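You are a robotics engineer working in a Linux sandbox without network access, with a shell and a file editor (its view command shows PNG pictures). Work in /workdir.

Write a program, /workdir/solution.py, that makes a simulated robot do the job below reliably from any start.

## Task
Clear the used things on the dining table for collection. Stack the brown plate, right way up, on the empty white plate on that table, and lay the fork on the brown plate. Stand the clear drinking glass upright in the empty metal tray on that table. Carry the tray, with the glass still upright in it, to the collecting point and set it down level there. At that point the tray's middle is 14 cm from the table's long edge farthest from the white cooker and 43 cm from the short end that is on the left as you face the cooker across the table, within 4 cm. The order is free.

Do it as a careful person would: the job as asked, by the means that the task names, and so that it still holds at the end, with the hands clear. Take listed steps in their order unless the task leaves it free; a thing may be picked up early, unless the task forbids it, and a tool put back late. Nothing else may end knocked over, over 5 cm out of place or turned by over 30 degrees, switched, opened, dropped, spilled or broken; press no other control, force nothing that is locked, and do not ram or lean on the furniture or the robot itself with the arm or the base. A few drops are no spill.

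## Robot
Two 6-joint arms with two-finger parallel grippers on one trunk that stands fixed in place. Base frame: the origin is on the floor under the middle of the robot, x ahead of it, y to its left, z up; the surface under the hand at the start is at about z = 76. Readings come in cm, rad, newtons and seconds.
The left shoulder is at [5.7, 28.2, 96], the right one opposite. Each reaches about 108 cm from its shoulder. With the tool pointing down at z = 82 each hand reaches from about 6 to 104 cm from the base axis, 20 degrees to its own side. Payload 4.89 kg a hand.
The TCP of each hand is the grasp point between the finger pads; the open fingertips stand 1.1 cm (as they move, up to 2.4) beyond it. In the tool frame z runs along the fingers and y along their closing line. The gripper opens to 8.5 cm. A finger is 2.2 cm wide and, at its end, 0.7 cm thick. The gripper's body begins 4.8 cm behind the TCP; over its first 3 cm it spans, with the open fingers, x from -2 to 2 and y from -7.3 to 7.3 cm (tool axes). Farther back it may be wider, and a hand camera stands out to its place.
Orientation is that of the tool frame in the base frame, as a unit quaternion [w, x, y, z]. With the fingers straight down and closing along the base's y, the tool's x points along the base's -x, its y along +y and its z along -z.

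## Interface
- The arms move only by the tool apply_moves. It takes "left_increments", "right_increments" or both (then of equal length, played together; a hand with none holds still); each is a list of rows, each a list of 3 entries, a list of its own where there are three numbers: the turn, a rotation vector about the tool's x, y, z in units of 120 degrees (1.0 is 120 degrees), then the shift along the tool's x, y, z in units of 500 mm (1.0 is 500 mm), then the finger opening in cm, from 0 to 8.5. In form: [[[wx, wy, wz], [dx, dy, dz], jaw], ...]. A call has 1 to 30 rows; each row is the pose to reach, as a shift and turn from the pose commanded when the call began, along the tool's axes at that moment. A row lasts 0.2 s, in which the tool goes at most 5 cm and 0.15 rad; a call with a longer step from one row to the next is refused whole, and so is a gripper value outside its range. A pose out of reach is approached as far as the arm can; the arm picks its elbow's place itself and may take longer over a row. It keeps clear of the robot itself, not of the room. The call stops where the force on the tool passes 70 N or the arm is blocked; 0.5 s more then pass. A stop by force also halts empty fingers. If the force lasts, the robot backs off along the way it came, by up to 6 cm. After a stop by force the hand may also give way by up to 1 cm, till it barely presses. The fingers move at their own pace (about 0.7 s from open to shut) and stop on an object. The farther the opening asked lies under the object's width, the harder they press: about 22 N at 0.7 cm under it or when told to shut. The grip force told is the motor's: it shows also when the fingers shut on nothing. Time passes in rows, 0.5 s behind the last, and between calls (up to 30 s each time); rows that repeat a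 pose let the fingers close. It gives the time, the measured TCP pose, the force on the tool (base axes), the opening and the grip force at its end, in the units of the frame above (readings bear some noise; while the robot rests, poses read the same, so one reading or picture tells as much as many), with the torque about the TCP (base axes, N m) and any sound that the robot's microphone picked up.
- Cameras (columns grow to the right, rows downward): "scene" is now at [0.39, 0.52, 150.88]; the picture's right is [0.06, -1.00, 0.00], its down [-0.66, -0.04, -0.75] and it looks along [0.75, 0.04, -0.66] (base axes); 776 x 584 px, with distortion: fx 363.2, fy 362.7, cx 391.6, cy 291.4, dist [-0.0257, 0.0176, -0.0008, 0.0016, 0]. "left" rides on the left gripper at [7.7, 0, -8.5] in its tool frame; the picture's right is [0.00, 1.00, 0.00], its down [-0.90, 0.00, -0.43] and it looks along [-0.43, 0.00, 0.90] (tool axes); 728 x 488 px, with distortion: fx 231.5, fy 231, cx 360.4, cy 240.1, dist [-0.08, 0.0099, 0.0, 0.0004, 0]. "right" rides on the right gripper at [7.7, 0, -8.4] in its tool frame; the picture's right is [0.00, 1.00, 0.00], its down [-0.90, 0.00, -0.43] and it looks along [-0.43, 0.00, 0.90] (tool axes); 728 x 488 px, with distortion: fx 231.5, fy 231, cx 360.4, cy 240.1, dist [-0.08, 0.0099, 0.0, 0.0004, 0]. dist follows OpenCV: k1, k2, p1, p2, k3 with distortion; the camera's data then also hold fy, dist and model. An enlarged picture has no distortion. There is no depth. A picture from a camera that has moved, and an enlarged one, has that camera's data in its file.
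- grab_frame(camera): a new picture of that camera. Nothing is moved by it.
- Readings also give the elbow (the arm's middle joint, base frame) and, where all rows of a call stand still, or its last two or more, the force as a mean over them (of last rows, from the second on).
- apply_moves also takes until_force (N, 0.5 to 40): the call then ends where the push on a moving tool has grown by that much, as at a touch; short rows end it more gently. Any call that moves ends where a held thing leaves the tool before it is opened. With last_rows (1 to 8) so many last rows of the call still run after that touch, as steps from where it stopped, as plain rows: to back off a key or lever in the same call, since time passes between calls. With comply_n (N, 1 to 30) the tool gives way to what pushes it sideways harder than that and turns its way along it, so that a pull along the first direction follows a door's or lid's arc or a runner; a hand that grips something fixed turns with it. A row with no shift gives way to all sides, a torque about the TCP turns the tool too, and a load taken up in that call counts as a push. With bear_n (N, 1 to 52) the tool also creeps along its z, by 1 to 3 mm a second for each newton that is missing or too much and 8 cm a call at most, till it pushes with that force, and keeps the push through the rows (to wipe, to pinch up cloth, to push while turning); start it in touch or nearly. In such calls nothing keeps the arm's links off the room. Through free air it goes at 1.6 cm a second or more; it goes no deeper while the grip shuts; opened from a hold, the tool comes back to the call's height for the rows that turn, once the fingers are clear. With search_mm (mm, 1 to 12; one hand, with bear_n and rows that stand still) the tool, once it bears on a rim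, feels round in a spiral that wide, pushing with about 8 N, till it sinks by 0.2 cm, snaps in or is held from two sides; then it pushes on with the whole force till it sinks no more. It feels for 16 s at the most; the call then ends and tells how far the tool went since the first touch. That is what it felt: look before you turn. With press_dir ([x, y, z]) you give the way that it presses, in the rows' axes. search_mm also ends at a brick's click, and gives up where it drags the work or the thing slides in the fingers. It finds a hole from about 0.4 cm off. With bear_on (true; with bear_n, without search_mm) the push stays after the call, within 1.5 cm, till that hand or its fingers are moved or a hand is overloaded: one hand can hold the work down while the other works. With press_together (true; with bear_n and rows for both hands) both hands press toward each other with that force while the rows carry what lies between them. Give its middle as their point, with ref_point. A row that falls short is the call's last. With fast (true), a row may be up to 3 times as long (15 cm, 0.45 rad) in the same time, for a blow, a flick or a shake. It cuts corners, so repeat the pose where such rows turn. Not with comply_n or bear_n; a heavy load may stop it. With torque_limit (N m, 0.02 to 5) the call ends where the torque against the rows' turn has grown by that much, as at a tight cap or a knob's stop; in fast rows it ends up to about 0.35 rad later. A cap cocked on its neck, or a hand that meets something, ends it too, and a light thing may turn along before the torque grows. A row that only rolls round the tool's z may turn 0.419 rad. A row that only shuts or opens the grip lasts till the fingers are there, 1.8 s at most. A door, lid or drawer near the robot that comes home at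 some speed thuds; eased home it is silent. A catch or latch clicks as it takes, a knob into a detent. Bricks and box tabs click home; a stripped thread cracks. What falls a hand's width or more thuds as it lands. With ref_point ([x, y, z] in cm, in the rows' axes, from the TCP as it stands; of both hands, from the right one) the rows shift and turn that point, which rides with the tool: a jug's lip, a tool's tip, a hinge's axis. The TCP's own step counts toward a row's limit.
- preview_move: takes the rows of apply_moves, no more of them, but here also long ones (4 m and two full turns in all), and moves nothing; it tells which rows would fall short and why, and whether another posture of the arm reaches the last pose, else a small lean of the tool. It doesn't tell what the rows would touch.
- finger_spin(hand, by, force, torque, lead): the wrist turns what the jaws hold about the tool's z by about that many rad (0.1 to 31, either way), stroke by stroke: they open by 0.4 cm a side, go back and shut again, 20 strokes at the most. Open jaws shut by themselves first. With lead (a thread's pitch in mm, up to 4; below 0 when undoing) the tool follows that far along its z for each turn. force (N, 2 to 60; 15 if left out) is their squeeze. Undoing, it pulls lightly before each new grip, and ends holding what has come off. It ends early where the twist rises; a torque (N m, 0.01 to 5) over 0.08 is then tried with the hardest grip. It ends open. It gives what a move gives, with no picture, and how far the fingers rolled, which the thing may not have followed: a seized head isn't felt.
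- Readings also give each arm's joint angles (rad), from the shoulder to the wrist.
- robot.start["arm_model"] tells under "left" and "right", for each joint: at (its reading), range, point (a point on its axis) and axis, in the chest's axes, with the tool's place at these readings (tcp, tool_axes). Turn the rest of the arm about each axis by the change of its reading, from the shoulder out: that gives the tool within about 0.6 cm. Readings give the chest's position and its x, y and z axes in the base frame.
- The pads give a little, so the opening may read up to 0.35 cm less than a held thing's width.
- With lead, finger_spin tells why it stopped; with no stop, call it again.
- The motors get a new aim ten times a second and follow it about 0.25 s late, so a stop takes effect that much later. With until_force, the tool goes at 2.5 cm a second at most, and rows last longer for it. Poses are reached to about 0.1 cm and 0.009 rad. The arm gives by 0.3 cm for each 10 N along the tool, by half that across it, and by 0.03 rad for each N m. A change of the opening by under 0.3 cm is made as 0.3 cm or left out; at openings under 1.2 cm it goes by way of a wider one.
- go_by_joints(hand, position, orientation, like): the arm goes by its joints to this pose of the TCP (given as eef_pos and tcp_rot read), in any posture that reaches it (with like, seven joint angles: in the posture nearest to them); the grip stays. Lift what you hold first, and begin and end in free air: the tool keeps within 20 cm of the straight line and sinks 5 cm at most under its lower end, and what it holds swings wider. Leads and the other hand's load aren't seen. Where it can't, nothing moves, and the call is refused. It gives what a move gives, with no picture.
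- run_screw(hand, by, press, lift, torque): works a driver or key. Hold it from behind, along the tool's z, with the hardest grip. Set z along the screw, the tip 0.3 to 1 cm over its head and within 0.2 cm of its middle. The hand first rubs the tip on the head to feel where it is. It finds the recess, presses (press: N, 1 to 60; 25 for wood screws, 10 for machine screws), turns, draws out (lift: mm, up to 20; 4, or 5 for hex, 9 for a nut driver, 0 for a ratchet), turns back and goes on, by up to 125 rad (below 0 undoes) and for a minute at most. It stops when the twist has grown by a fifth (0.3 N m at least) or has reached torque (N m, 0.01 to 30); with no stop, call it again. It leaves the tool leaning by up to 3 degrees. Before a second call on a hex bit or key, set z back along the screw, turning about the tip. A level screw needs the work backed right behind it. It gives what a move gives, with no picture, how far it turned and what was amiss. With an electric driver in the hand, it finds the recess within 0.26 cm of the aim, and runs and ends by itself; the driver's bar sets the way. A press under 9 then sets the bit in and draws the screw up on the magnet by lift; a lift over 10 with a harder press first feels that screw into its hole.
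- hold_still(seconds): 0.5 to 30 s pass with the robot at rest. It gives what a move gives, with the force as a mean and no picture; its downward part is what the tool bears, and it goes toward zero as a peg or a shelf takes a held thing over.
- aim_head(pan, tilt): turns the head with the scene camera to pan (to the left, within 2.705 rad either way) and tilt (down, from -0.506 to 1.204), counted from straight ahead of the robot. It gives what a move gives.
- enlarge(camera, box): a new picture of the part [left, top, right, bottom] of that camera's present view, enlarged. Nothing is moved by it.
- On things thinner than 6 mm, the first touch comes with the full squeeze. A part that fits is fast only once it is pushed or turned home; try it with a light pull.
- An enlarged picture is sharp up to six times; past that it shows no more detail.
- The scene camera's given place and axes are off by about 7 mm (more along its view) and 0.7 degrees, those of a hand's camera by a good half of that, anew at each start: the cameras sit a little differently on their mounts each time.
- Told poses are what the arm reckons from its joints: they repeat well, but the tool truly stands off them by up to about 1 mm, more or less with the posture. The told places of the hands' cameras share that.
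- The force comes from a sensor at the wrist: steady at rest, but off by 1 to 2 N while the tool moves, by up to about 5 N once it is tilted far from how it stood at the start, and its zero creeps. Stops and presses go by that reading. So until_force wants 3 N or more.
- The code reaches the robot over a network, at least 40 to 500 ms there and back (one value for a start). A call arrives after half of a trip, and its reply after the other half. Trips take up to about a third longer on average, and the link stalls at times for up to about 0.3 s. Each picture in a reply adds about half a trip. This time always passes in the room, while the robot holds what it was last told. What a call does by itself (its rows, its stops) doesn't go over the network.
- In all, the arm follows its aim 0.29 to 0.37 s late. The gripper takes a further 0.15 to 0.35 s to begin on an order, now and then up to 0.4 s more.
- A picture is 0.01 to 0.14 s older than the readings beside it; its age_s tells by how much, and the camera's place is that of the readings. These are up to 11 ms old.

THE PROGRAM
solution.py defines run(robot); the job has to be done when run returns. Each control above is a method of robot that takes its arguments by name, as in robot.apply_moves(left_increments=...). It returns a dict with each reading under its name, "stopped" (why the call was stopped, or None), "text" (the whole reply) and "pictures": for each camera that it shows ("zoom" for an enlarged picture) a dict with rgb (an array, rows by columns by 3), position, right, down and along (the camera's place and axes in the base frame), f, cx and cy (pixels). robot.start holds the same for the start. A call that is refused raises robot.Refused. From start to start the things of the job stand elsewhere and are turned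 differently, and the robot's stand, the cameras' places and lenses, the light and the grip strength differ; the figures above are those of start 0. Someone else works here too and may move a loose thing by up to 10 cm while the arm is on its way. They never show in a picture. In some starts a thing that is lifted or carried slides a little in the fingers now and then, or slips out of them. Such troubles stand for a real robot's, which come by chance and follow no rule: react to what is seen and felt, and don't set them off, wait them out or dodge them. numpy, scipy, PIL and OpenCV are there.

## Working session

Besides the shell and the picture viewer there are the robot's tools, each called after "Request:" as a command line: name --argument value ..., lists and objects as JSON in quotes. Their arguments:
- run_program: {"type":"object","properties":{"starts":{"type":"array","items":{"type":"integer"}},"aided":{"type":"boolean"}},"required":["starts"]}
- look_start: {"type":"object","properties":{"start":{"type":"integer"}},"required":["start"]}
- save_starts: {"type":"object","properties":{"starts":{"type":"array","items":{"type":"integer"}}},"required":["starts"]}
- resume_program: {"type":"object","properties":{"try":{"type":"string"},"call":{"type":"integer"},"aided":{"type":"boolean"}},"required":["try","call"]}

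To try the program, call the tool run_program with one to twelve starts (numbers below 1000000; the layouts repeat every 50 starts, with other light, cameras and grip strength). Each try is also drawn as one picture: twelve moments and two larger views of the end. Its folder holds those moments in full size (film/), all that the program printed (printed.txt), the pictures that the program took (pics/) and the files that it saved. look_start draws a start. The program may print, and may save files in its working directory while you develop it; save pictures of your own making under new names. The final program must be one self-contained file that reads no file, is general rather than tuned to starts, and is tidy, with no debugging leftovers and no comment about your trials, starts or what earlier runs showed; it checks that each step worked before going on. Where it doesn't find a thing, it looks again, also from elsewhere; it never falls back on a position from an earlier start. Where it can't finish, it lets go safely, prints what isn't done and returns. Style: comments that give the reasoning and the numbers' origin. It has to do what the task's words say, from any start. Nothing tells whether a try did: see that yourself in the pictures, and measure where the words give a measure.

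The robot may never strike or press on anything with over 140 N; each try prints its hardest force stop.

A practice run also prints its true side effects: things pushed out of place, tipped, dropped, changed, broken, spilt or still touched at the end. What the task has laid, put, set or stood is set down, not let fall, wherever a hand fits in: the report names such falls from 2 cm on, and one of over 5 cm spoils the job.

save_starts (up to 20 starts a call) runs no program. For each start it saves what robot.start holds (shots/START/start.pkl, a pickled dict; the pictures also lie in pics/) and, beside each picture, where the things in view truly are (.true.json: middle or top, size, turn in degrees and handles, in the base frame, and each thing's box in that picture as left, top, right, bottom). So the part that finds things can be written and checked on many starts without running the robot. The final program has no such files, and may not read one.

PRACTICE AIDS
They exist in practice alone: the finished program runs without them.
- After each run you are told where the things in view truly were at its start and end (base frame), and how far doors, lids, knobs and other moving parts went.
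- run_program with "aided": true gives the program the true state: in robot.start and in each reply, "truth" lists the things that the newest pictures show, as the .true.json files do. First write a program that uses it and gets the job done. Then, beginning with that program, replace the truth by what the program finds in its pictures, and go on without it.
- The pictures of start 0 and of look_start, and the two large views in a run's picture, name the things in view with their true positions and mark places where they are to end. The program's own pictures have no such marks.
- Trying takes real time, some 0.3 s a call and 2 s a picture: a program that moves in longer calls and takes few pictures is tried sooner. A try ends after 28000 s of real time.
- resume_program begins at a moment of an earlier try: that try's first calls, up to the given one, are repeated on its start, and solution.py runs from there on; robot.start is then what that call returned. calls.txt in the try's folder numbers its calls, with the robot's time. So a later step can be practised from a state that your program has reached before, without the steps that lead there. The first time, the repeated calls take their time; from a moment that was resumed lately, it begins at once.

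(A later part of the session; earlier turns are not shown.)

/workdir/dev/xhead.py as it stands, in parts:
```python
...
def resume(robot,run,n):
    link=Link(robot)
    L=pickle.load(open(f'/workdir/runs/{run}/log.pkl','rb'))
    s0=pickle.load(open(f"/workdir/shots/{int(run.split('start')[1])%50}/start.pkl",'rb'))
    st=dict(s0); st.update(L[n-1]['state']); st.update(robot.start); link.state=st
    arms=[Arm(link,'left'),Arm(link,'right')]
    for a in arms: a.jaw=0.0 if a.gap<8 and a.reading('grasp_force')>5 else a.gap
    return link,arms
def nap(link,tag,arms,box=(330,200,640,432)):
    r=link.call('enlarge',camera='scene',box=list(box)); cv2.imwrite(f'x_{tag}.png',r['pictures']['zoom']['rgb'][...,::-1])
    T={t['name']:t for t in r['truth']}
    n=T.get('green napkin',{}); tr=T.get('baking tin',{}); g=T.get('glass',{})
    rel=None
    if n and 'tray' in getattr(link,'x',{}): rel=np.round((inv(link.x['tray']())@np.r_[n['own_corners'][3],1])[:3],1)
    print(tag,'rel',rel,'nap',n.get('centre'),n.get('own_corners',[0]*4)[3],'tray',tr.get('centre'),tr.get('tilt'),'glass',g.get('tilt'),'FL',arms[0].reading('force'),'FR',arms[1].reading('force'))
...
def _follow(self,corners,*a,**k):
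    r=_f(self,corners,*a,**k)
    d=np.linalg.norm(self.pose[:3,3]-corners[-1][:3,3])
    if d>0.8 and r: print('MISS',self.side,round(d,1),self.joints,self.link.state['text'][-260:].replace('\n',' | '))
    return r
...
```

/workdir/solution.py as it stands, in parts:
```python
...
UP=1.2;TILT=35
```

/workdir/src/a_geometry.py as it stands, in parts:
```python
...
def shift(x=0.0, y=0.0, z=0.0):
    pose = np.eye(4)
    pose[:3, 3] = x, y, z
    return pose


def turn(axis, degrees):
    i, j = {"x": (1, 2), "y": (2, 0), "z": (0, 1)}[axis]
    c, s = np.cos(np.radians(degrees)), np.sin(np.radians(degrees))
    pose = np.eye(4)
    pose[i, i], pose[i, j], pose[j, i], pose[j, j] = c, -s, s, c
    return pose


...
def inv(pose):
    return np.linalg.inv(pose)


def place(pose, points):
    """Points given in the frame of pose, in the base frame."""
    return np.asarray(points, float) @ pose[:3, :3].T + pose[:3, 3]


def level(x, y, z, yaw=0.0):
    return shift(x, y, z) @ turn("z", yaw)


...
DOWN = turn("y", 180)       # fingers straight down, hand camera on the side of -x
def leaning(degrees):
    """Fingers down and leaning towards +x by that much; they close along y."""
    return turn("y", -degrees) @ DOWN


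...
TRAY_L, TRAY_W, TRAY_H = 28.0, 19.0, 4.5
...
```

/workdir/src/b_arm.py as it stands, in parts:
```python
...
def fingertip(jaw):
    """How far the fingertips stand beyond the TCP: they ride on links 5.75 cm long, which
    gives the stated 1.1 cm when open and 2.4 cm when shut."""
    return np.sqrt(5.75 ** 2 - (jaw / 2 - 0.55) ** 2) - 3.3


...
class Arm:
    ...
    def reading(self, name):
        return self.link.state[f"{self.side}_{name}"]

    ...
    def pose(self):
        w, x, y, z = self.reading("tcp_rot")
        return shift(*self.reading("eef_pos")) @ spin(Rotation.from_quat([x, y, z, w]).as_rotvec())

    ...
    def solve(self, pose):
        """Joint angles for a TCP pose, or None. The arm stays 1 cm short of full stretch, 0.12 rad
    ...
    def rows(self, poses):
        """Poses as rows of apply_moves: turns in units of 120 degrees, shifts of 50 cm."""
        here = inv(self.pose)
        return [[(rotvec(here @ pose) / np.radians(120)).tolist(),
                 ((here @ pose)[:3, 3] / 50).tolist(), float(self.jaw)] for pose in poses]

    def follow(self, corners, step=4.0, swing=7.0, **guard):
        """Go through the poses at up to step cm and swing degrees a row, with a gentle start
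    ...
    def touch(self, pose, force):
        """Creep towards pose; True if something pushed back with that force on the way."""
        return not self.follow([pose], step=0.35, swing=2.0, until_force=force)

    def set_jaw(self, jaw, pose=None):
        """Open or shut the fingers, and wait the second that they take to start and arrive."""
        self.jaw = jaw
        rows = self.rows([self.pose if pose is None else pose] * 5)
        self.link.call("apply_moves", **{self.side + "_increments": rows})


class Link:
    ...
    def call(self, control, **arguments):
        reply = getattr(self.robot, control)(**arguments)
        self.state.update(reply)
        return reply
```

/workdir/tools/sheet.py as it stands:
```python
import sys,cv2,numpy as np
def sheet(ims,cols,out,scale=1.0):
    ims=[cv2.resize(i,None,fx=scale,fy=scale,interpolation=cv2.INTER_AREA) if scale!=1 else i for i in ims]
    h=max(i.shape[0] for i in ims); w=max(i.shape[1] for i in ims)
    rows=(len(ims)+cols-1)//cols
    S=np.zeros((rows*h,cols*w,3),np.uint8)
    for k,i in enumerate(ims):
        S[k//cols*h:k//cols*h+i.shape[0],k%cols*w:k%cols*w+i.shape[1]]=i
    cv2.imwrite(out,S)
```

Request:
resume_program --try "010_start11" --call 8 --aided true

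```text
start 11: the program ran to its end; ended at 60 s after 26 calls; force stops 0; side effects: baking tin is still touched; napkin is still touched; picture: runs/018_start11/film.png
truly, at the start (base frame, cm): plate middle [60.0, 16.0, 77.4], turned -90.0 degrees; plate middle [86.0, 26.0, 77.4], turned -90.0 degrees; fork middle [66.5, -3.2, 76.4], turned -152.0 degrees; glass middle [88.2, 7.6, 80.7], turned -82.0 degrees; baking tin middle [66.1, -27.3, 78.3], turned -9.0 degrees; dinner place top [65.0, 30.0, 76.0], turned -90.0 degrees; mug middle [85.8, 42.5, 80.6], turned -60.0 degrees; green napkin middle [65.2, -48.1, 76.1], its own corners [[51.3, -37.4, 76.1], [54.2, -61.2, 76.1], [78.2, -58.5, 76.1], [75.3, -34.8, 76.6]], 100% lying open
truly, at the end (base frame, cm): plate middle [60.0, 16.0, 77.4], turned -90.0 degrees; plate middle [86.0, 26.0, 77.4], turned -90.0 degrees; fork middle [66.5, -3.2, 76.4], turned -152.0 degrees; glass middle [88.2, 7.6, 80.7], turned -82.0 degrees; baking tin middle [66.3, -19.6, 84.7], turned -15.0 degrees; dinner place top [65.0, 30.0, 76.0], turned -90.0 degrees; green napkin middle [67.1, -44.2, 76.5], its own corners [[54.4, -34.4, 76.1], [57.5, -58.1, 76.1], [79.7, -50.8, 80.0], [73.9, -28.3, 78.4]], 95% lying open; bowl middle [94.0, -50.0, 79.1], turned -90.0 degrees; milk jug middle [106.1, -30.1, 83.5], turned -120.0 degrees; bread roll middle [107.9, -9.3, 79.1]; wicker basket middle [108.0, 0.0, 82.5], turned -90.0 degrees; bread roll middle [107.9, -0.2, 79.1]; chair middle [87.0, -72.1, 47.4], turned 180.0 degrees
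d pan, tilt: [0.0, 0.798]
p04 rel [10.  -7.9  0.6] nap [65.4, -47.7, 76.1] [74.9, -34.7, 78.1] tray [66.1, -26.8, 82.9] 24 glass 0 FL [1.0, -0.9, -1.1] FR [-1.2, 2.0, 14.1]
MISS left 2.4 [0.702 1.346 0.035 1.223 1.838 0.562] 147, 0.99, -0.387] | right_elbow: [30.7, -54.6, 128.2] | left joints allow a turn about the tool's z of: [3.491, -2.443] | chest position: [-0.05, 0.03, 95.99] | chest axes: [[1.0, 0.0, 0.0003], [0.0, 1.0, -0.0002], [-0.0003, 0.0002, 1.0]] | head pan, tilt: [0.0, 0.798]
p05 rel [10.  -7.8  0.5] nap [65.5, -47.6, 76.1] [74.9, -34.4, 78.1] tray [66.0, -26.6, 83.0] 25 glass 0 FL [1.0, -1.8, -0.6] FR [-1.4, 2.2, 14.5]
MISS left 2.5 [0.703 1.332 0.063 1.234 1.852 0.56 ] 147, 0.99, -0.387] | right_elbow: [30.7, -54.6, 128.2] | left joints allow a turn about the tool's z of: [3.491, -2.443] | chest position: [-0.05, 0.03, 95.99] | chest axes: [[1.0, 0.0, 0.0003], [0.0, 1.0, -0.0002], [-0.0003, 0.0002, 1.0]] | head pan, tilt: [0.0, 0.798]
p06 rel [10.  -7.9  0.7] nap [65.6, -47.5, 76.1] [74.8, -34.2, 78.2] tray [66.0, -26.4, 83.1] 26 glass 0 FL [-0.3, -1.6, -0.9] FR [-1.2, 2.4, 14.4]
MISS left 2.4 [0.705 1.323 0.068 1.222 1.873 0.555] 49, 0.988, -0.389] | right_elbow: [30.7, -54.6, 128.2] | left joints allow a turn about the tool's z of: [3.491, -2.443] | chest position: [-0.04, 0.02, 95.99] | chest axes: [[1.0, 0.0, 0.0003], [0.0, 1.0, -0.0001], [-0.0003, 0.0001, 1.0]] | head pan, tilt: [0.0, 0.798]
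p07 rel [ 9.8 -8.   0.7] nap [65.7, -47.3, 76.1] [74.5, -33.6, 78.4] tray [65.8, -25.7, 83.5] 27 glass 0 FL [-0.8, -6.5, -1.5] FR [0.4, 4.2, 13.6]
MISS left 2.5 [0.703 1.304 0.098 1.227 1.887 0.552] 15, 0.984, -0.389] | right_elbow: [30.7, -54.6, 128.2] | left joints allow a turn about the tool's z of: [3.491, -2.443] | chest position: [-0.04, 0.02, 95.99] | chest axes: [[1.0, 0.0, 0.0003], [0.0, 1.0, -0.0001], [-0.0003, 0.0001, 1.0]] | head pan, tilt: [0.0, 0.798]
p08 rel [ 9.7 -8.2  0.9] nap [66.0, -47.2, 76.2] [74.5, -33.3, 78.9] tray [65.9, -25.2, 84.0] 27 glass 0 FL [-1.3, -9.5, -2.9] FR [1.2, 7.4, 14.9]
p09 rel [ 8.5 -9.4  1.2] nap [66.5, -46.2, 76.3] [73.9, -30.7, 78.1] tray [66.0, -22.2, 84.3] 31 glass 0 FL [-0.9, -12.5, -3.8] FR [0.9, 9.8, 15.2]
p10 rel [ 8.6 -9.4  1.2] nap [67.1, -44.3, 76.4] [74.6, -28.7, 78.2] tray [66.6, -20.4, 84.6] 33 glass 0 FL [-0.8, -12.3, -3.3] FR [1.0, 10.0, 15.0]
p11 rel [ 8.1 -9.7  1.8] nap [67.1, -44.2, 76.5] [73.9, -28.3, 78.4] tray [66.3, -19.6, 84.7] 31 glass 0 FL [-0.8, -15.7, -4.3] FR [0.7, 13.3, 15.4]
```

```bash
cd /workdir && cat > dev/x6.py <<'EOF'
def run(robot):
    link,arms=resume(robot,'010_start11',8); L,R=arms
    tray=level(66.1,-27.3,76,-9)
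    A=R
    grip=turn('z',270)@shift(0.3-9.5,0,TRAY_H-0.8)@leaning(8)@turn('z',-90)
    tcp=tray@grip
    A.jaw=3.2; link.x={'tray':lambda:A.pose@inv(grip)}
    A.follow([shift(z=12)@tcp,tcp@shift(z=-5)]); A.follow([tcp],step=0.7,until_force=6); A.set_jaw(0)
    c=place(tray,(10,-9,0))
    def at(pull,tilt,yaw,up=2.0): return shift(*c)@turn('z',yaw)@shift(0,pull,up)@turn('x',tilt)@shift(-10,9,0)@grip
    A.follow([at(0,0,-9)],step=0.5)
    A.follow([at(3,0,-9)],step=0.8); nap(link,f't00',arms)
    A.follow([at(3,30,-20),at(3,60,-35),at(3,85,-45)],step=2,swing=5); nap(link,f't85',arms)
    for tilt in (95,105,115,125,135,145):
        p=at(3+(tilt-85)/10,tilt,-45,2+max(0,-4.5*np.cos(np.radians(tilt)))+max(0,tilt-115)/3)
        print(A.solve(p))
        A.follow([p],step=2,swing=5)
        nap(link,f't{tilt}',arms)
EOF
cat src/a_geometry.py src/b_arm.py dev/xhead.py dev/x6.py > solution.py
```

```text
(no output)
```

Request:
resume_program --try "010_start11" --call 8 --aided true

```text
start 11: the program ran to its end; ended at 47 s after 20 calls; force stops 0; side effects: baking tin was dropped, not set down; picture: runs/019_start11/film.png
truly, at the start (base frame, cm): plate middle [60.0, 16.0, 77.4], turned -90.0 degrees; plate middle [86.0, 26.0, 77.4], turned -90.0 degrees; fork middle [66.5, -3.2, 76.4], turned -152.0 degrees; glass middle [88.2, 7.6, 80.7], turned -82.0 degrees; baking tin middle [66.1, -27.3, 78.3], turned -9.0 degrees; dinner place top [65.0, 30.0, 76.0], turned -90.0 degrees; mug middle [85.8, 42.5, 80.6], turned -60.0 degrees; green napkin middle [65.2, -48.1, 76.1], its own corners [[51.3, -37.4, 76.1], [54.2, -61.2, 76.1], [78.2, -58.5, 76.1], [75.3, -34.8, 76.6]], 100% lying open
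truly, at the end (base frame, cm): plate middle [60.0, 16.0, 77.4], turned -90.0 degrees; plate middle [86.0, 26.0, 77.4], turned -90.0 degrees; fork middle [66.5, -3.2, 76.4], turned -152.0 degrees; glass middle [88.2, 7.6, 80.7], turned -82.0 degrees; baking tin middle [71.6, -22.7, 78.2], turned -27.0 degrees; dinner place top [65.0, 30.0, 76.0], turned -90.0 degrees; green napkin middle [67.4, -45.7, 76.1], its own corners [[53.9, -34.8, 76.1], [56.5, -58.6, 76.1], [80.4, -55.8, 76.1], [76.5, -33.7, 76.8]], 100% lying open; bowl middle [94.0, -50.0, 79.1], turned -90.0 degrees; milk jug middle [106.1, -30.1, 83.5], turned -120.0 degrees; mug middle [85.8, 42.5, 80.6], turned -60.0 degrees
0.3] nap [65.3, -47.6, 76.1] [74.9, -34.3, 78.4] tray [66.6, -24.4, 80.3] 1 glass 0 FL [0.6, -0.3, 0.6] FR [-0.1, -1.1, -2.5]
t85 rel [ 9.2 -9.3 -1.8] nap [67.4, -45.7, 76.1] [76.5, -33.7, 76.8] tray [71.6, -22.7, 78.2] 0 glass 0 FL [1.3, -0.6, 0.2] FR [-0.5, 2.1, 0.7]
None
t95 rel [  8.5 -10.6  -0.1] nap [67.4, -45.7, 76.1] [76.5, -33.7, 76.8] tray [71.6, -22.7, 78.2] 0 glass 0 FL [1.5, -0.6, 0.3] FR [-2.4, 2.0, 0.4]
None
t105 rel [  8.5 -11.1   1.2] nap [67.4, -45.7, 76.1] [76.5, -33.7, 76.8] tray [71.6, -22.7, 78.2] 0 glass 0 FL [1.1, -1.0, 0.4] FR [-1.8, 1.8, 0.8]
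None
MISS right 2.4 [-0.497  0.916  1.955  4.768  0.309  1.887]  at its end (1 is at the shoulder); short by 0.8 cm and 0.07 rad) | right joints allow a turn about the tool's z of: [1.222, -4.887] | chest position: [-0.02, 0.01, 95.99] | chest axes: [[1.0, 0.0, 0.0], [0.0, 1.0, 0.0], [0.0, 0.0, 1.0]] | head pan, tilt: [0.0, 0.798]
t115 rel [  8.4 -11.1   1.2] nap [67.4, -45.7, 76.1] [76.5, -33.7, 76.8] tray [71.6, -22.7, 78.2] 0 glass 0 FL [1.1, -0.8, 0.6] FR [-2.7, 1.8, 0.3]
None
MISS right 3.6 [-0.501  0.915  1.955  4.766  0.307  1.89 ]  at its end (1 is at the shoulder); short by 0.7 cm and 0.07 rad) | right joints allow a turn about the tool's z of: [1.047, -4.887] | chest position: [-0.02, 0.01, 95.99] | chest axes: [[1.0, 0.0, 0.0], [0.0, 1.0, 0.0], [0.0, 0.0, 1.0]] | head pan, tilt: [0.0, 0.798]
t125 rel [  8.3 -11.2   1.2] nap [67.4, -45.7, 76.1] [76.5, -33.7, 76.8] tray [71.6, -22.7, 78.2] 0 glass 0 FL [1.3, -0.7, 0.5] FR [-2.6, 2.0, 0.7]
None
MISS right 5.0 [-0.499  0.909  1.953  4.761  0.309  1.888]  at its end (1 is at the shoulder); short by 0.7 cm and 0.07 rad) | right joints allow a turn about the tool's z of: [1.047, -4.887] | chest position: [-0.02, 0.01, 95.99] | chest axes: [[1.0, 0.0, 0.0], [0.0, 1.0, 0.0], [0.0, 0.0, 1.0]] | head pan, tilt: [0.0, 0.798]
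t135 rel [  8.2 -11.3   1.3] nap [67.4, -45.7, 76.1] [76.5, -33.7, 76.8] tray [71.6, -22.7, 78.2] 0 glass 0 FL [1.1, -0.7, 0.6] FR [-2.5, 1.8, 0.4]
None
MISS right 5.8 [-0.496  0.904  1.96   4.751  0.319  1.876]  at its end (1 is at the shoulder); short by 0.6 cm and 0.07 rad) | right joints allow a turn about the tool's z of: [1.047, -4.887] | chest position: [-0.02, 0.01, 95.99] | chest axes: [[1.0, 0.0, 0.0], [0.0, 1.0, 0.0], [0.0, 0.0, 1.0]] | head pan, tilt: [0.0, 0.798]
t145 rel [  8.1 -11.6   1.3] nap [67.4, -45.7, 76.1] [76.5, -33.7, 76.8] tray [71.6, -22.7, 78.2] 0 glass 0 FL [1.1, -0.6, 0.5] FR [-2.7, 2.2, -0.1]
```

```bash
cd /workdir && cat > dev/x7.py <<'EOF'
def run(robot):
    link,arms=resume(robot,'010_start11',8); L,R=arms
    tray=level(66.1,-27.3,76,-9)
    A=R
    grip=turn('z',270)@shift(0.3-9.5,0,TRAY_H-0.8)@leaning(8)@turn('z',-90)
    tcp=tray@grip
    A.jaw=3.2; link.x={'tray':lambda:A.pose@inv(grip)}
    A.follow([shift(z=12)@tcp,tcp@shift(z=-5)]); A.follow([tcp],step=0.7,until_force=6); A.set_jaw(0)
    A.follow([shift(z=1.2)@tcp],step=0.6)
    tray=tray@shift(1,4.0,0); tcp=tray@grip
    A.follow([shift(z=1.2)@tcp],step=1); A.touch(shift(z=-1)@tcp,4); A.set_jaw(3.2)
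    link.x={'tray':lambda:tray}
    A.follow([shift(z=9)@tcp],step=2); nap(link,'a',arms)
    A.jaw=4.0
    p=tray@level(7.5,-12.5,0,90)@DOWN
    print(A.solve(p),A.solve(p@turn('z',180)))
    if abs(A.solve(p)[5])>1.7: p=p@turn('z',180)
    A.follow([shift(z=10)@p,shift(z=3)@p]); print(A.touch(shift(z=1)@p,4),A.pose[:3,3])
    link.call('apply_moves',right_increments=A.rows([A.pose]*5),bear_n=8); print(A.pose[:3,3],A.reading('force'))
    A.jaw=0; link.call('apply_moves',right_increments=A.rows([A.pose]*8),bear_n=8); print(A.pose[:3,3],A.reading('force'),A.gap)
    nap(link,'b',arms)
    p=A.pose
    for z in (2,4,6,8,10):
        A.follow([shift(z=z)@p],step=0.7); nap(link,f'z{z:02d}',arms); print(A.gap)
EOF
cat src/a_geometry.py src/b_arm.py dev/xhead.py dev/x7.py > solution.py
```

```text
(no output)
```

Request:
resume_program --try "010_start11" --call 8 --aided true

```text
start 11: the program ran to its end; ended at 61 s after 24 calls; force stops 0; side effects: napkin was pushed out of place; napkin is still touched; picture: runs/020_start11/film.png
truly, at the start (base frame, cm): plate middle [60.0, 16.0, 77.4], turned -90.0 degrees; plate middle [86.0, 26.0, 77.4], turned -90.0 degrees; fork middle [66.5, -3.2, 76.4], turned -152.0 degrees; glass middle [88.2, 7.6, 80.7], turned -82.0 degrees; baking tin middle [66.1, -27.3, 78.3], turned -9.0 degrees; dinner place top [65.0, 30.0, 76.0], turned -90.0 degrees; mug middle [85.8, 42.5, 80.6], turned -60.0 degrees; green napkin middle [65.2, -48.1, 76.1], its own corners [[51.3, -37.4, 76.1], [54.2, -61.2, 76.1], [78.2, -58.5, 76.1], [75.3, -34.8, 76.6]], 100% lying open
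truly, at the end (base frame, cm): plate middle [60.0, 16.0, 77.4], turned -90.0 degrees; plate middle [86.0, 26.0, 77.4], turned -90.0 degrees; fork middle [66.5, -3.2, 76.4], turned -152.0 degrees; glass middle [88.2, 7.6, 80.7], turned -82.0 degrees; baking tin middle [66.9, -24.6, 80.7], turned -16.0 degrees; dinner place top [65.0, 30.0, 76.0], turned -90.0 degrees; green napkin middle [67.3, -42.9, 78.8], its own corners [[56.8, -31.7, 76.1], [58.5, -55.3, 76.1], [78.8, -51.8, 79.1], [73.8, -35.4, 81.3]], 73% lying open; bowl middle [94.0, -50.0, 79.1], turned -90.0 degrees; milk jug middle [106.1, -30.1, 83.5], turned -120.0 degrees; mug middle [85.8, 42.5, 80.6], turned -60.0 degrees
a rel [ 9.4 -7.8  0.6] nap [66.2, -46.4, 76.1] [75.8, -32.7, 76.6] tray [67.8, -23.6, 78.3] 0 glass 0 FL [0.9, -0.6, 0.3] FR [0.2, -0.4, -0.3]
[-0.12651232  0.72488097  1.62707575  2.35195672  1.57079633 -1.54022901] [-0.12651232  0.72488097  1.62707575  2.35195672  1.57079633  1.60136364]
True [ 73.24 -37.03  78.37]
[ 73.25 -37.02  78.35] [-1.6, 0.1, 7.3]
[ 73.26 -37.04  78.51] [1.0, -0.1, 6.2] 0.13
b rel [ 9.6 -8.6  0.5] nap [66.8, -44.6, 76.2] [75.8, -33.5, 76.5] tray [67.7, -23.7, 78.3] 0 glass 0 FL [0.5, -0.7, 0.3] FR [1.0, -0.1, 6.2]
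z02 rel [ 9.5 -8.8  0.5] nap [66.5, -44.5, 76.2] [75.7, -33.7, 76.5] tray [67.6, -23.8, 78.3] 0 glass 0 FL [0.3, -0.5, 0.3] FR [0.3, 0.5, -0.4]
0.13
z04 rel [ 8.6 -9.9  0.8] nap [66.2, -44.4, 76.5] [74.7, -34.6, 76.8] tray [67.1, -24.3, 78.4] 1 glass 0 FL [0.1, -0.7, 0.2] FR [0.5, -0.1, -1.2]
0.13
z06 rel [  7.7 -10.8   1.7] nap [66.3, -44.0, 77.2] [73.6, -35.4, 77.7] tray [66.6, -24.8, 78.9] 4 glass 0 FL [0.2, -0.8, 0.2] FR [-0.2, -0.4, -1.3]
0.13
z08 rel [  7.6 -10.6   3.5] nap [66.7, -43.5, 77.9] [73.6, -35.2, 79.5] tray [66.7, -24.5, 79.8] 10 glass 0 FL [0.5, -0.8, 0.0] FR [0.0, 0.0, -1.3]
0.13
z10 rel [  7.9 -10.8   5.3] nap [67.3, -43.0, 78.8] [73.8, -35.4, 81.3] tray [66.9, -24.6, 80.7] 16 glass 0 FL [0.2, -0.7, -0.2] FR [0.7, -0.2, -1.1]
0.13
```

```bash
cd /workdir && python3 - <<'EOF'
import sys,glob; sys.path.insert(0,'tools')
from sheet import *
sheet([cv2.imread(f'runs/020_start11/x_{t}.png') for t in ('a','b','z06','z10')],2,'view/a.png',1)
EOF
```

```text
(no output)
```

View /workdir/view/a.png

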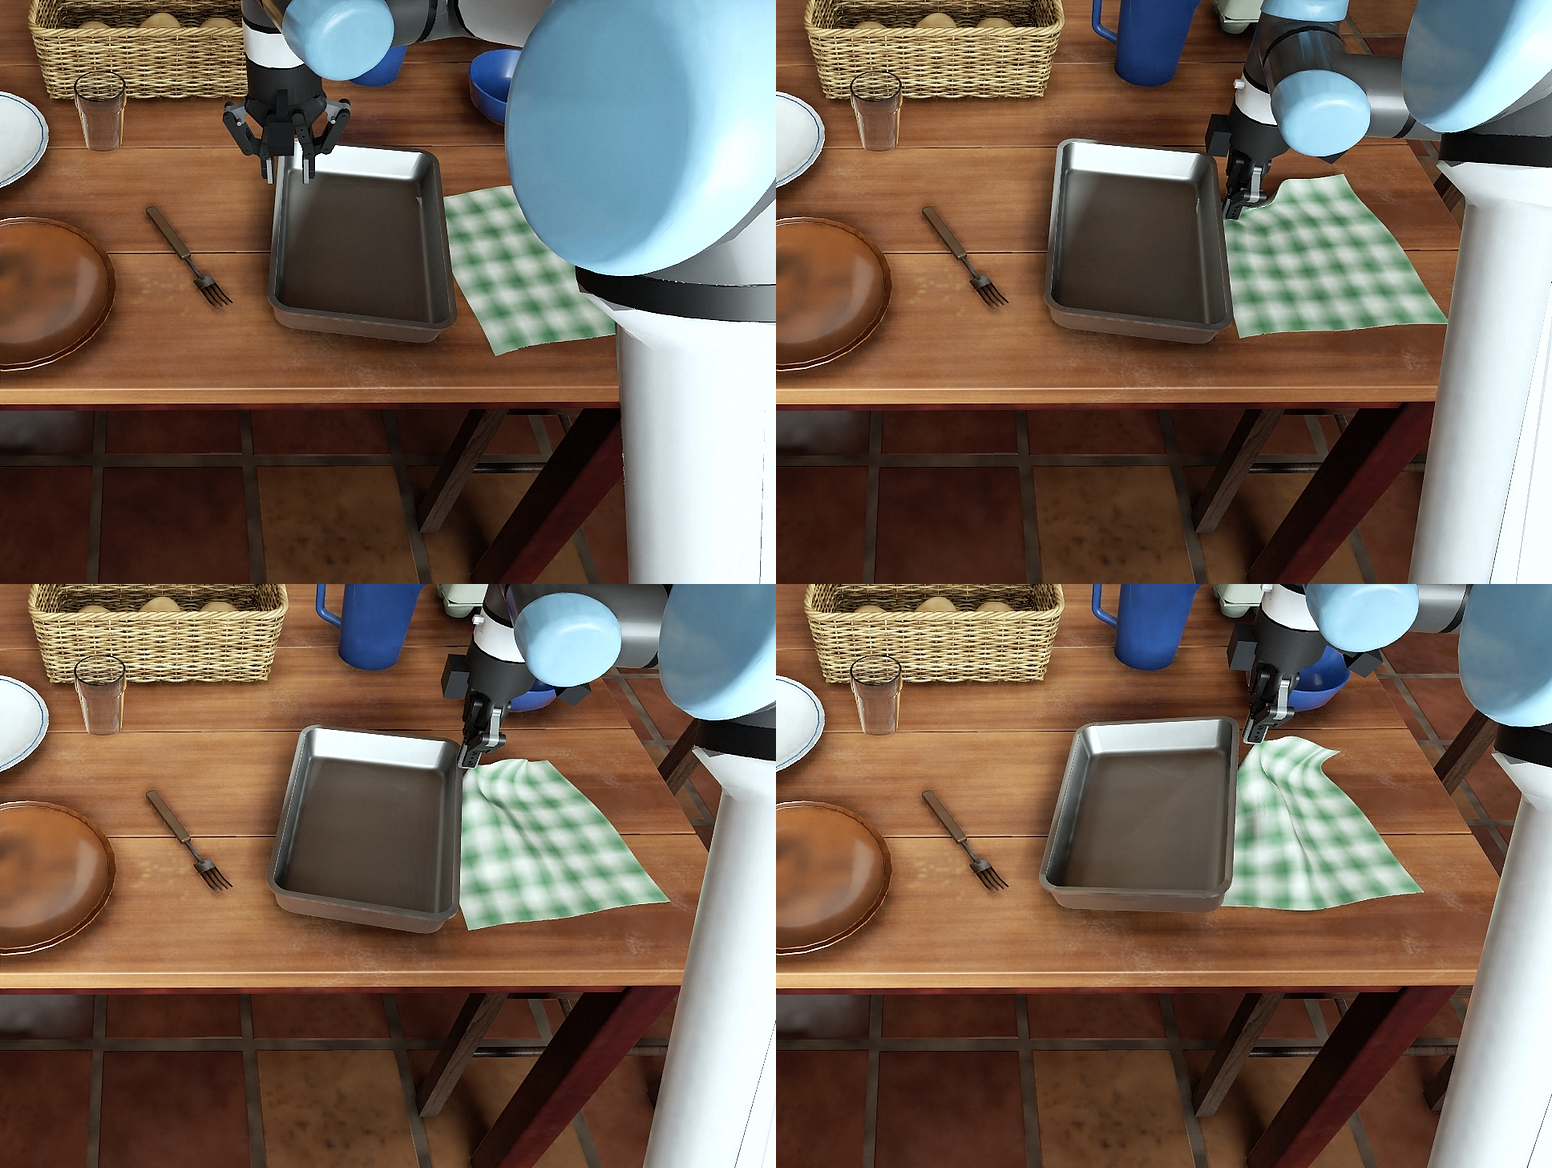

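View /workdir/runs/020_start11/film.png

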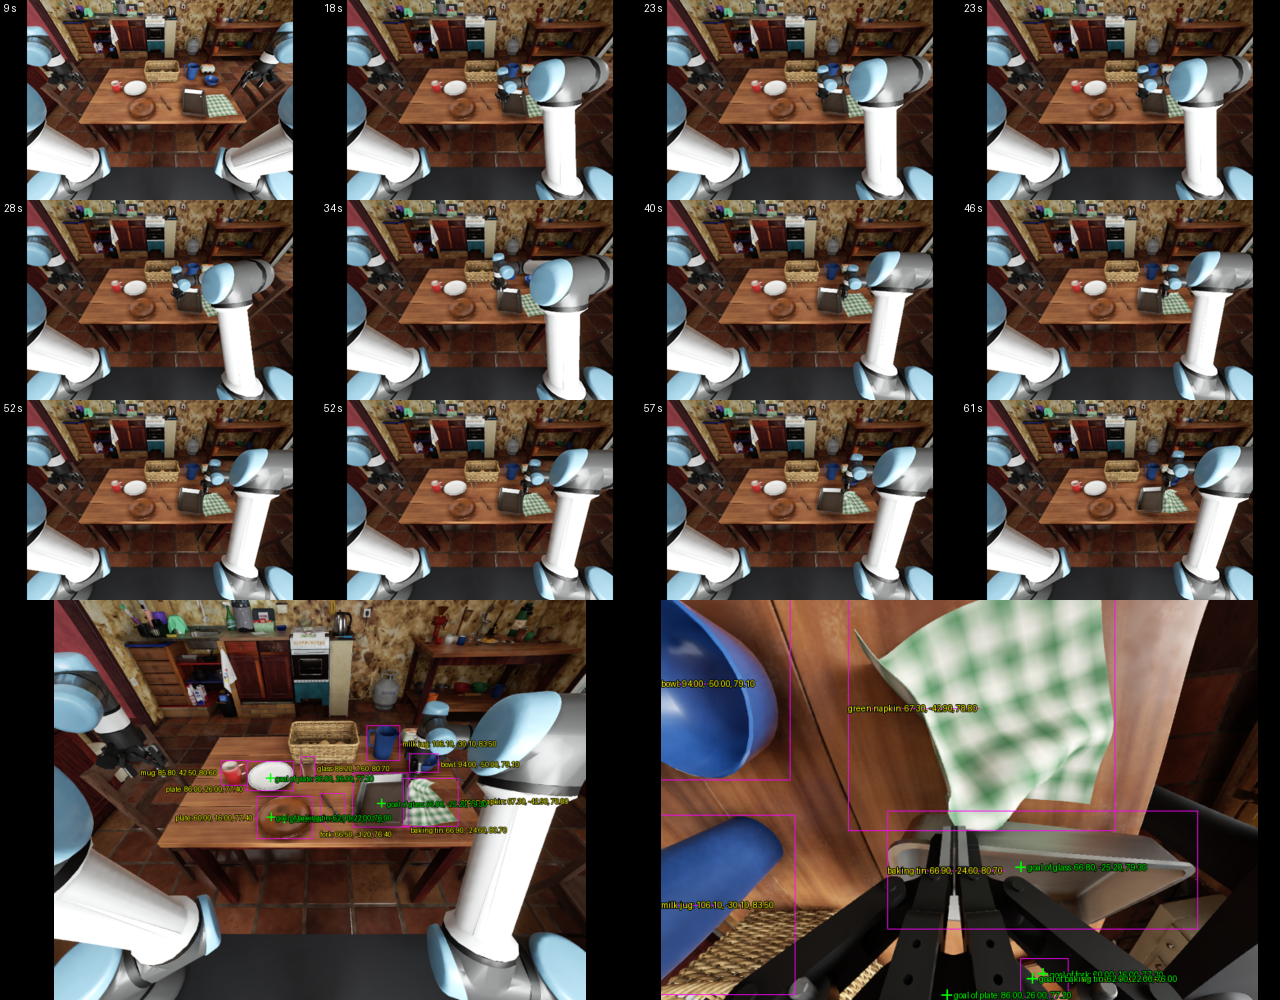

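```bash
cd /workdir && cat > dev/x8.py <<'EOF'
def run(robot):
    link,arms=resume(robot,'010_start11',8); L,R=arms
    A=R; A.jaw=0
    p=level(75.3,-34.8,76.4+2.4,0)@DOWN
    A.follow([shift(z=10)@p,shift(z=1.5)@p])
    for f in (10,25,45):
        print(A.touch(shift(z=-1)@p,4),A.pose[:3,3])
        link.call('apply_moves',right_increments=A.rows([A.pose]*8),bear_n=f); print(A.pose[:3,3],A.reading('force'))
        nap(link,f'f{f}',arms)
        A.follow([shift(z=1.5)@p],step=1); nap(link,f'g{f}',arms)
EOF
cat src/a_geometry.py src/b_arm.py dev/xhead.py dev/x8.py > solution.py
```

```text
(no output)
```

Request:
resume_program --try "010_start11" --call 8 --aided true

```text
start 11: the program ran to its end; ended at 39 s after 16 calls; force stops 0; side effects: napkin is still touched; picture: runs/021_start11/film.png
truly, at the start (base frame, cm): plate middle [60.0, 16.0, 77.4], turned -90.0 degrees; plate middle [86.0, 26.0, 77.4], turned -90.0 degrees; fork middle [66.5, -3.2, 76.4], turned -152.0 degrees; glass middle [88.2, 7.6, 80.7], turned -82.0 degrees; baking tin middle [66.1, -27.3, 78.3], turned -9.0 degrees; dinner place top [65.0, 30.0, 76.0], turned -90.0 degrees; mug middle [85.8, 42.5, 80.6], turned -60.0 degrees; green napkin middle [65.2, -48.1, 76.1], its own corners [[51.3, -37.4, 76.1], [54.2, -61.2, 76.1], [78.2, -58.5, 76.1], [75.3, -34.8, 76.6]], 100% lying open
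truly, at the end (base frame, cm): plate middle [60.0, 16.0, 77.4], turned -90.0 degrees; plate middle [86.0, 26.0, 77.4], turned -90.0 degrees; fork middle [66.5, -3.2, 76.4], turned -152.0 degrees; glass middle [88.2, 7.6, 80.7], turned -82.0 degrees; baking tin middle [66.1, -27.3, 78.3], turned -9.0 degrees; dinner place top [65.0, 30.0, 76.0], turned -90.0 degrees; green napkin middle [65.2, -48.1, 76.0], its own corners [[51.4, -37.4, 76.1], [54.2, -61.1, 76.1], [78.2, -58.5, 76.1], [75.4, -34.8, 76.5]], 100% lying open; bowl middle [94.0, -50.0, 79.1], turned -90.0 degrees; milk jug middle [106.1, -30.1, 83.5], turned -120.0 degrees; bread roll middle [107.9, -9.3, 79.1]; mug middle [85.8, 42.5, 80.6], turned -60.0 degrees
True [ 75.34 -34.81  78.94]
[ 75.38 -34.8   78.9 ] [-1.3, -0.5, 10.3]
f10 rel None nap [65.2, -48.1, 76.0] [75.3, -34.8, 76.5] tray [66.1, -27.3, 78.3] 0 glass 0 FL [0.9, -0.1, 0.8] FR [-1.3, -0.5, 10.3]
g10 rel None nap [65.2, -48.1, 76.1] [75.3, -34.8, 76.6] tray [66.1, -27.3, 78.3] 0 glass 0 FL [1.0, -0.2, 0.8] FR [0.3, 0.0, -0.5]
True [ 75.31 -34.81  78.93]
[ 75.34 -34.79  78.88] [-3.6, -0.1, 24.8]
f25 rel None nap [65.2, -48.1, 76.0] [75.4, -34.8, 76.5] tray [66.1, -27.3, 78.3] 0 glass 0 FL [0.7, -0.2, 0.6] FR [-3.6, -0.1, 24.8]
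MISS right 1.2 [-0.091  0.721  1.525  2.234  1.569 -0.091] , 1.525, 2.234, 1.569, -0.091] | right_elbow: [33.99, -43.78, 127.89] | right joints allow a turn about the tool's z of: [3.142, -2.967] | chest position: [0.0, -0.0, 95.99] | chest axes: [[1.0, 0.0, 0.0], [0.0, 1.0, 0.0], [0.0, 0.0, 1.0]] | head pan, tilt: [0.0, 0.798]
g25 rel None nap [65.2, -48.1, 76.1] [75.3, -34.8, 76.6] tray [66.1, -27.3, 78.3] 0 glass 0 FL [0.9, -0.1, 0.7] FR [0.1, -0.3, 0.0]
True [ 75.32 -34.78  78.94]
[ 75.43 -34.78  78.84] [-7.1, -0.1, 45.2]
f45 rel None nap [65.2, -48.1, 76.0] [75.5, -34.8, 76.4] tray [66.1, -27.3, 78.3] 0 glass 0 FL [0.4, -0.2, 0.6] FR [-7.1, -0.1, 45.2]
MISS right 1.4 [-0.091  0.723  1.536  2.26   1.569 -0.091]  1.569, -0.091] | right_elbow: [34.03, -43.79, 127.9] | right joints allow a turn about the tool's z of: [3.142, -2.967] | chest position: [-0.04, 0.01, 96.01] | chest axes: [[1.0, 0.0, 0.0003], [0.0, 1.0, -0.0002], [-0.0003, 0.0002, 1.0]] | head pan, tilt: [0.0, 0.798]
g45 rel None nap [65.2, -48.1, 76.0] [75.4, -34.8, 76.5] tray [66.1, -27.3, 78.3] 0 glass 0 FL [0.6, -0.1, 0.5] FR [3.1, -0.1, 15.9]
```

```bash
cd /workdir && cat > dev/x9.py <<'EOF'
def run(robot):
    link,arms=resume(robot,'010_start11',8); L,R=arms
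    tray=level(66.1,-27.3,76,-9)
    A=L
    grip=turn('z',270)@shift(0.3-9.5,0,TRAY_H-0.8)@leaning(8)@turn('z',-90)@turn('y',LEAN)
    tcp=tray@grip; print(tcp[:3,2],A.solve(tcp))
    A.jaw=3.2; link.x={'tray':lambda:A.pose@inv(grip)}
    A.follow([shift(z=12)@tcp,tcp@shift(z=-5)]); A.follow([tcp],step=0.7,until_force=6); A.set_jaw(0)
    c=level(75.3,-34.8,76,N-90)
    seat=c@shift(0,8.3,0)
    A.follow([shift(z=1.2)@tcp],step=0.6)
    A.follow([shift(z=1.2)@seat@grip],step=1.5,swing=4); nap(link,'seat',arms)
    R.jaw=0.0
    pin=c@shift(0,-D,2.4)@DOWN
    R.follow([shift(z=8)@pin]); R.follow([shift(z=1)@pin],step=2)
    R.touch(shift(z=-1)@pin,5)
    link.call('apply_moves',right_increments=R.rows([R.pose]*6),bear_n=F,bear_on=True); print(R.pose[:3,3],R.reading('force'))
    nap(link,'pin',arms)
    for pull in (1,2,3,4,5,6,7):
        A.follow([seat@shift(0,pull,1.2)@grip],step=0.5); nap(link,f'p{pull}',arms)
    R.follow([shift(z=5)@R.pose],step=1); nap(link,'end',arms)
LEAN=-25;N=70;D=6;F=45
EOF
cat src/a_geometry.py src/b_arm.py dev/xhead.py dev/x9.py > solution.py
```

```text
(no output)
```

Request:
resume_program --try "010_start11" --call 8 --aided true

```text
start 11: the program ran to its end; ended at 63 s after 27 calls; force stops 0; side effects: baking tin is still touched; picture: runs/022_start11/film.png
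truly, at the start (base frame, cm): plate middle [60.0, 16.0, 77.4], turned -90.0 degrees; plate middle [86.0, 26.0, 77.4], turned -90.0 degrees; fork middle [66.5, -3.2, 76.4], turned -152.0 degrees; glass middle [88.2, 7.6, 80.7], turned -82.0 degrees; baking tin middle [66.1, -27.3, 78.3], turned -9.0 degrees; dinner place top [65.0, 30.0, 76.0], turned -90.0 degrees; mug middle [85.8, 42.5, 80.6], turned -60.0 degrees; green napkin middle [65.2, -48.1, 76.1], its own corners [[51.3, -37.4, 76.1], [54.2, -61.2, 76.1], [78.2, -58.5, 76.1], [75.3, -34.8, 76.6]], 100% lying open
truly, at the end (base frame, cm): plate middle [60.0, 16.0, 77.4], turned -90.0 degrees; plate middle [86.0, 26.0, 77.4], turned -90.0 degrees; fork middle [66.5, -3.2, 76.4], turned -152.0 degrees; glass middle [88.2, 7.6, 80.7], turned -82.0 degrees; baking tin middle [80.6, -20.6, 79.3], turned -20.0 degrees; dinner place top [65.0, 30.0, 76.0], turned -90.0 degrees; green napkin middle [68.4, -45.9, 76.1], its own corners [[54.2, -36.0, 76.1], [58.6, -59.4, 76.1], [82.3, -54.7, 76.1], [76.9, -33.3, 76.6]], 100% lying open; bowl middle [94.0, -50.0, 79.1], turned -90.0 degrees; bread roll middle [107.9, -9.3, 79.1]; bread roll middle [107.9, -0.2, 79.1]; wicker basket middle [108.0, 0.0, 82.5], turned -90.0 degrees; milk jug middle [106.1, -30.1, 83.5], turned -120.0 degrees; bread roll middle [107.8, 9.5, 79.0]
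[ 0.39768348 -0.19069281 -0.89748766] [0.64255841 0.95076549 1.26631603 2.66627486 1.65654941 0.49687933]
seat rel [ 0.8 -8.3  0.5] nap [65.7, -47.7, 76.1] [76.2, -35.1, 77.7] tray [78.3, -27.1, 79.5] 0 glass 0 FL [1.0, -0.8, -2.8] FR [0.7, 0.0, 0.4]
[ 73.35 -40.43  78.48] [-10.3, 1.3, 45.7]
pin rel [ 0.8 -8.3  0.4] nap [65.8, -47.6, 76.1] [76.1, -35.0, 77.7] tray [78.2, -27.0, 79.6] 0 glass 0 FL [0.7, -0.4, -2.3] FR [-10.3, 1.3, 45.7]
p1 rel [ 0.8 -8.3  0.5] nap [66.2, -47.2, 76.1] [76.1, -34.2, 77.7] tray [78.3, -26.2, 79.5] 0 glass 0 FL [-0.9, -3.8, -3.6] FR [-8.8, 0.6, 45.9]
p2 rel [ 0.6 -8.7  0.3] nap [66.6, -46.9, 76.1] [76.3, -33.6, 77.4] tray [78.8, -25.4, 79.3] 0 glass 0 FL [-2.3, -7.5, -5.2] FR [-5.8, 2.7, 44.8]
p3 rel [ 0.6 -8.7  0.3] nap [67.4, -46.5, 76.1] [76.5, -32.9, 77.4] tray [78.9, -24.6, 79.3] 0 glass 0 FL [-6.3, -18.3, -6.3] FR [1.3, 8.2, 43.5]
p4 rel [ 0.6 -8.7  0.3] nap [68.2, -45.9, 76.2] [76.8, -32.1, 77.3] tray [79.3, -23.8, 79.2] 0 glass 0 FL [-9.8, -28.4, -9.2] FR [7.2, 19.4, 42.3]
MISS left 1.4 [0.452 1.129 0.855 2.436 1.496 0.162] 328, 1.559, 0.173] | right_elbow: [32.72, -46.1, 128.79] | left joints allow a turn about the tool's z of: [3.142, -2.793] | chest position: [-0.08, 0.05, 96.02] | chest axes: [[1.0, 0.0, 0.001], [0.0, 1.0, -0.0008], [-0.001, 0.0008, 1.0]] | head pan, tilt: [0.0, 0.798]
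p5 rel [  0.8 -13.6  -0.9] nap [68.4, -46.0, 76.2] [77.0, -34.3, 76.6] tray [80.8, -21.3, 79.7] 0 glass 0 FL [-0.7, -0.7, -3.2] FR [3.8, 8.8, 44.6]
p6 rel [  1.4 -13.2  -0.7] nap [68.4, -46.0, 76.2] [77.0, -34.3, 76.6] tray [80.3, -21.5, 79.5] 0 glass 0 FL [0.9, -0.5, -2.5] FR [4.2, 9.2, 44.0]
p7 rel [  1.5 -14.3  -0.5] nap [68.4, -46.0, 76.2] [77.0, -34.3, 76.6] tray [80.6, -20.5, 79.4] 0 glass 0 FL [-0.6, -1.3, -2.6] FR [3.8, 9.0, 44.1]
MISS right 2.2 [-0.176  0.642  1.602  2.243  1.573  0.175] 2, 2.243, 1.573, 0.175] | right_elbow: [31.19, -45.8, 130.0] | right joints allow a turn about the tool's z of: [2.793, -3.142] | chest position: [0.01, -0.01, 95.98] | chest axes: [[1.0, 0.0, -0.0001], [0.0, 1.0, 0.0], [0.0001, 0.0, 1.0]] | head pan, tilt: [0.0, 0.798]
end rel [  1.  -13.3  -0.4] nap [68.4, -45.9, 76.1] [76.9, -33.3, 76.6] tray [80.6, -20.6, 79.3] 0 glass 0 FL [-0.2, -1.2, -2.9] FR [0.5, -0.3, -0.2]
```

```bash
cd /workdir && cat runs/022_start11/calls.txt | sed -n 8,20p; cat > dev/x10.py <<'EOF'
def run(robot):
    link,arms=resume(robot,'010_start11',8); L,R=arms
    A=L; L.jaw=0
    grip=turn('z',270)@shift(0.3-9.5,0,TRAY_H-0.8)@leaning(8)@turn('z',-90)@turn('y',-25)
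    link.x={'tray':lambda:A.pose@inv(grip)}
    c=level(76.2,-35.1,76,70-90)
    seat=A.pose@inv(grip)
    seat=shift(z=UP-1.2)@seat
    A.follow([seat@grip],step=0.5)
    R.jaw=JAW
    pin=c@shift(S,-D,fingertip(JAW))@turn('z',ROLL)@DOWN
    R.follow([shift(z=8)@pin]); R.follow([shift(z=1)@pin],step=2)
    R.touch(shift(z=-1)@pin,5)
    if PINCH:
        R.jaw=0; link.call('apply_moves',right_increments=R.rows([R.pose]*8),bear_n=10)
    link.call('apply_moves',right_increments=R.rows([R.pose]*6),bear_n=F,bear_on=True); print(R.pose[:3,3],R.reading('force'),R.gap)
    nap(link,'pin',arms)
    top=0
    for pull in np.arange(1,9,0.5):
        A.follow([seat@shift(0,pull,0)@grip],step=0.5)
        f=np.linalg.norm(np.add(A.reading('force'),[-1,0.5,2.5])); print(pull,round(f),end=' | ')
        top=max(top,f)
        if top>12 and f<4: break
    print()
    R.set_jaw(JAW); R.follow([shift(z=5)@R.pose],step=1); nap(link,'end',arms)
D=7;S=0;F=50;JAW=1.5;ROLL=90;UP=0.3;PINCH=False
EOF
sed -i 's/if d>0.8 and r/if d>3 and r/' dev/xhead.py
cat src/a_geometry.py src/b_arm.py dev/xhead.py dev/x10.py > solution.py
```

```text
8 10.1 s enlarge
9 16.1 s apply_moves
10 19.5 s apply_moves
11 22.5 s apply_moves
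12 24.7 s apply_moves
13 28.2 s apply_moves
14 28.7 s enlarge
15 32.2 s apply_moves
16 34.5 s apply_moves
17 36.6 s apply_moves
18 39.0 s apply_moves
19 39.4 s enlarge
20 41.6 s apply_moves
```

Request:
resume_program --try "022_start11" --call 13 --aided true

```text
start 11: the program ran to its end; ended at 61 s after 16 calls; force stops 0; side effects: baking tin is still touched; picture: runs/023_start11/film.png
truly, at the start (base frame, cm): plate middle [60.0, 16.0, 77.4], turned -90.0 degrees; plate middle [86.0, 26.0, 77.4], turned -90.0 degrees; fork middle [66.5, -3.2, 76.4], turned -152.0 degrees; glass middle [88.2, 7.6, 80.7], turned -82.0 degrees; baking tin middle [66.1, -27.3, 78.3], turned -9.0 degrees; dinner place top [65.0, 30.0, 76.0], turned -90.0 degrees; mug middle [85.8, 42.5, 80.6], turned -60.0 degrees; green napkin middle [65.2, -48.1, 76.1], its own corners [[51.3, -37.4, 76.1], [54.2, -61.2, 76.1], [78.2, -58.5, 76.1], [75.3, -34.8, 76.6]], 100% lying open
truly, at the end (base frame, cm): plate middle [60.0, 16.0, 77.4], turned -90.0 degrees; plate middle [86.0, 26.0, 77.4], turned -90.0 degrees; fork middle [66.5, -3.2, 76.4], turned -152.0 degrees; glass middle [88.2, 7.6, 80.7], turned -82.0 degrees; baking tin middle [80.3, -22.5, 78.4], turned -20.0 degrees; dinner place top [65.0, 30.0, 76.0], turned -90.0 degrees; green napkin middle [67.3, -46.7, 76.1], its own corners [[54.0, -36.0, 76.1], [56.7, -59.7, 76.1], [80.5, -56.1, 76.1], [76.2, -33.9, 76.2]], 100% lying open; bowl middle [94.0, -50.0, 79.1], turned -90.0 degrees; bread roll middle [107.9, -0.2, 79.1]; milk jug middle [106.1, -30.1, 83.5], turned -120.0 degrees; wicker basket middle [108.0, 0.0, 82.5], turned -90.0 degrees; bread roll middle [107.8, 9.5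, 79.0]
[ 73.87 -41.72  78.53] [-9.2, 0.1, 49.5] 1.63
pin rel [ 0.7 -7.9  0.5] nap [65.7, -47.6, 76.1] [76.2, -34.7, 77.0] tray [78.2, -27.1, 78.8] 1 glass 0 FL [0.0, -1.5, -1.8] FR [-9.2, 0.1, 49.5]
1.0 6 | 1.5 9 | 2.0 11 | 2.5 14 | 3.0 16 | 3.5 21 | 4.0 1 | 
end rel [  0.  -12.2   0.2] nap [67.3, -46.7, 76.1] [76.2, -33.9, 76.2] tray [80.3, -22.5, 78.4] 1 glass 0 FL [-0.4, -0.2, -1.8] FR [0.7, -0.2, 0.3]
```

```bash
cd /workdir && sed -i 's/^D=7.*/D=7;S=0;F=50;JAW=3.0;ROLL=90;UP=0.3;PINCH=False/' dev/x10.py && sed -i "s/^    print()/    print(R.pose[:3,3]); nap(link,'pop',arms)/" dev/x10.py && cat src/a_geometry.py src/b_arm.py dev/xhead.py dev/x10.py > solution.py
```

```text
(no output)
```

Request:
resume_program --try "022_start11" --call 13 --aided true

```text
start 11: the program ran to its end; ended at 75 s after 26 calls; force stops 0; side effects: napkin was pushed out of place; baking tin is still touched; picture: runs/024_start11/film.png
truly, at the start (base frame, cm): plate middle [60.0, 16.0, 77.4], turned -90.0 degrees; plate middle [86.0, 26.0, 77.4], turned -90.0 degrees; fork middle [66.5, -3.2, 76.4], turned -152.0 degrees; glass middle [88.2, 7.6, 80.7], turned -82.0 degrees; baking tin middle [66.1, -27.3, 78.3], turned -9.0 degrees; dinner place top [65.0, 30.0, 76.0], turned -90.0 degrees; mug middle [85.8, 42.5, 80.6], turned -60.0 degrees; green napkin middle [65.2, -48.1, 76.1], its own corners [[51.3, -37.4, 76.1], [54.2, -61.2, 76.1], [78.2, -58.5, 76.1], [75.3, -34.8, 76.6]], 100% lying open
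truly, at the end (base frame, cm): plate middle [60.0, 16.0, 77.4], turned -90.0 degrees; plate middle [86.0, 26.0, 77.4], turned -90.0 degrees; fork middle [66.5, -3.2, 76.4], turned -152.0 degrees; glass middle [88.2, 7.6, 80.7], turned -82.0 degrees; baking tin middle [81.3, -18.8, 78.6], turned -20.0 degrees; green napkin middle [69.5, -40.7, 76.1], its own corners [[57.2, -30.1, 76.1], [58.4, -53.6, 76.1], [82.0, -50.1, 76.1], [79.0, -27.1, 76.8]], 100% lying open; bowl middle [94.0, -50.0, 79.1], turned -90.0 degrees; bread roll middle [108.5, -9.1, 79.1]; bread roll middle [108.4, 0.0, 79.1]; wicker basket middle [108.7, 0.3, 82.5], turned -89.0 degrees; milk jug middle [106.1, -30.1, 83.5], turned -120.0 degrees; bread roll middle [108.0, 9.8, 79.0]
[ 73.92 -41.7   78.42] [-7.8, 1.4, 48.5] 3.2
pin rel [ 0.7 -7.9  0.5] nap [65.7, -47.6, 76.1] [76.2, -34.7, 77.0] tray [78.2, -27.1, 78.8] 1 glass 0 FL [-0.1, -1.3, -1.5] FR [-7.8, 1.4, 48.5]
1.0 5 | 1.5 9 | 2.0 9 | 2.5 11 | 3.0 8 | 3.5 6 | 4.0 7 | 4.5 7 | 5.0 8 | 5.5 9 | 6.0 11 | 6.5 10 | 7.0 10 | 7.5 9 | 8.0 10 | 8.5 11 | [ 74.   -41.49  75.23]
pop rel [ 0.7 -8.7  0.4] nap [69.1, -42.5, 76.1] [78.6, -27.4, 76.8] tray [81.0, -19.1, 78.6] 1 glass 0 FL [-4.7, -9.6, -4.2] FR [2.2, 4.6, 13.9]
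end rel [ 0.7 -8.7  0.5] nap [69.5, -40.7, 76.1] [79.0, -27.1, 76.8] tray [81.3, -18.8, 78.6] 0 glass 0 FL [-1.5, -2.0, -1.8] FR [-0.1, -0.1, -0.2]
```

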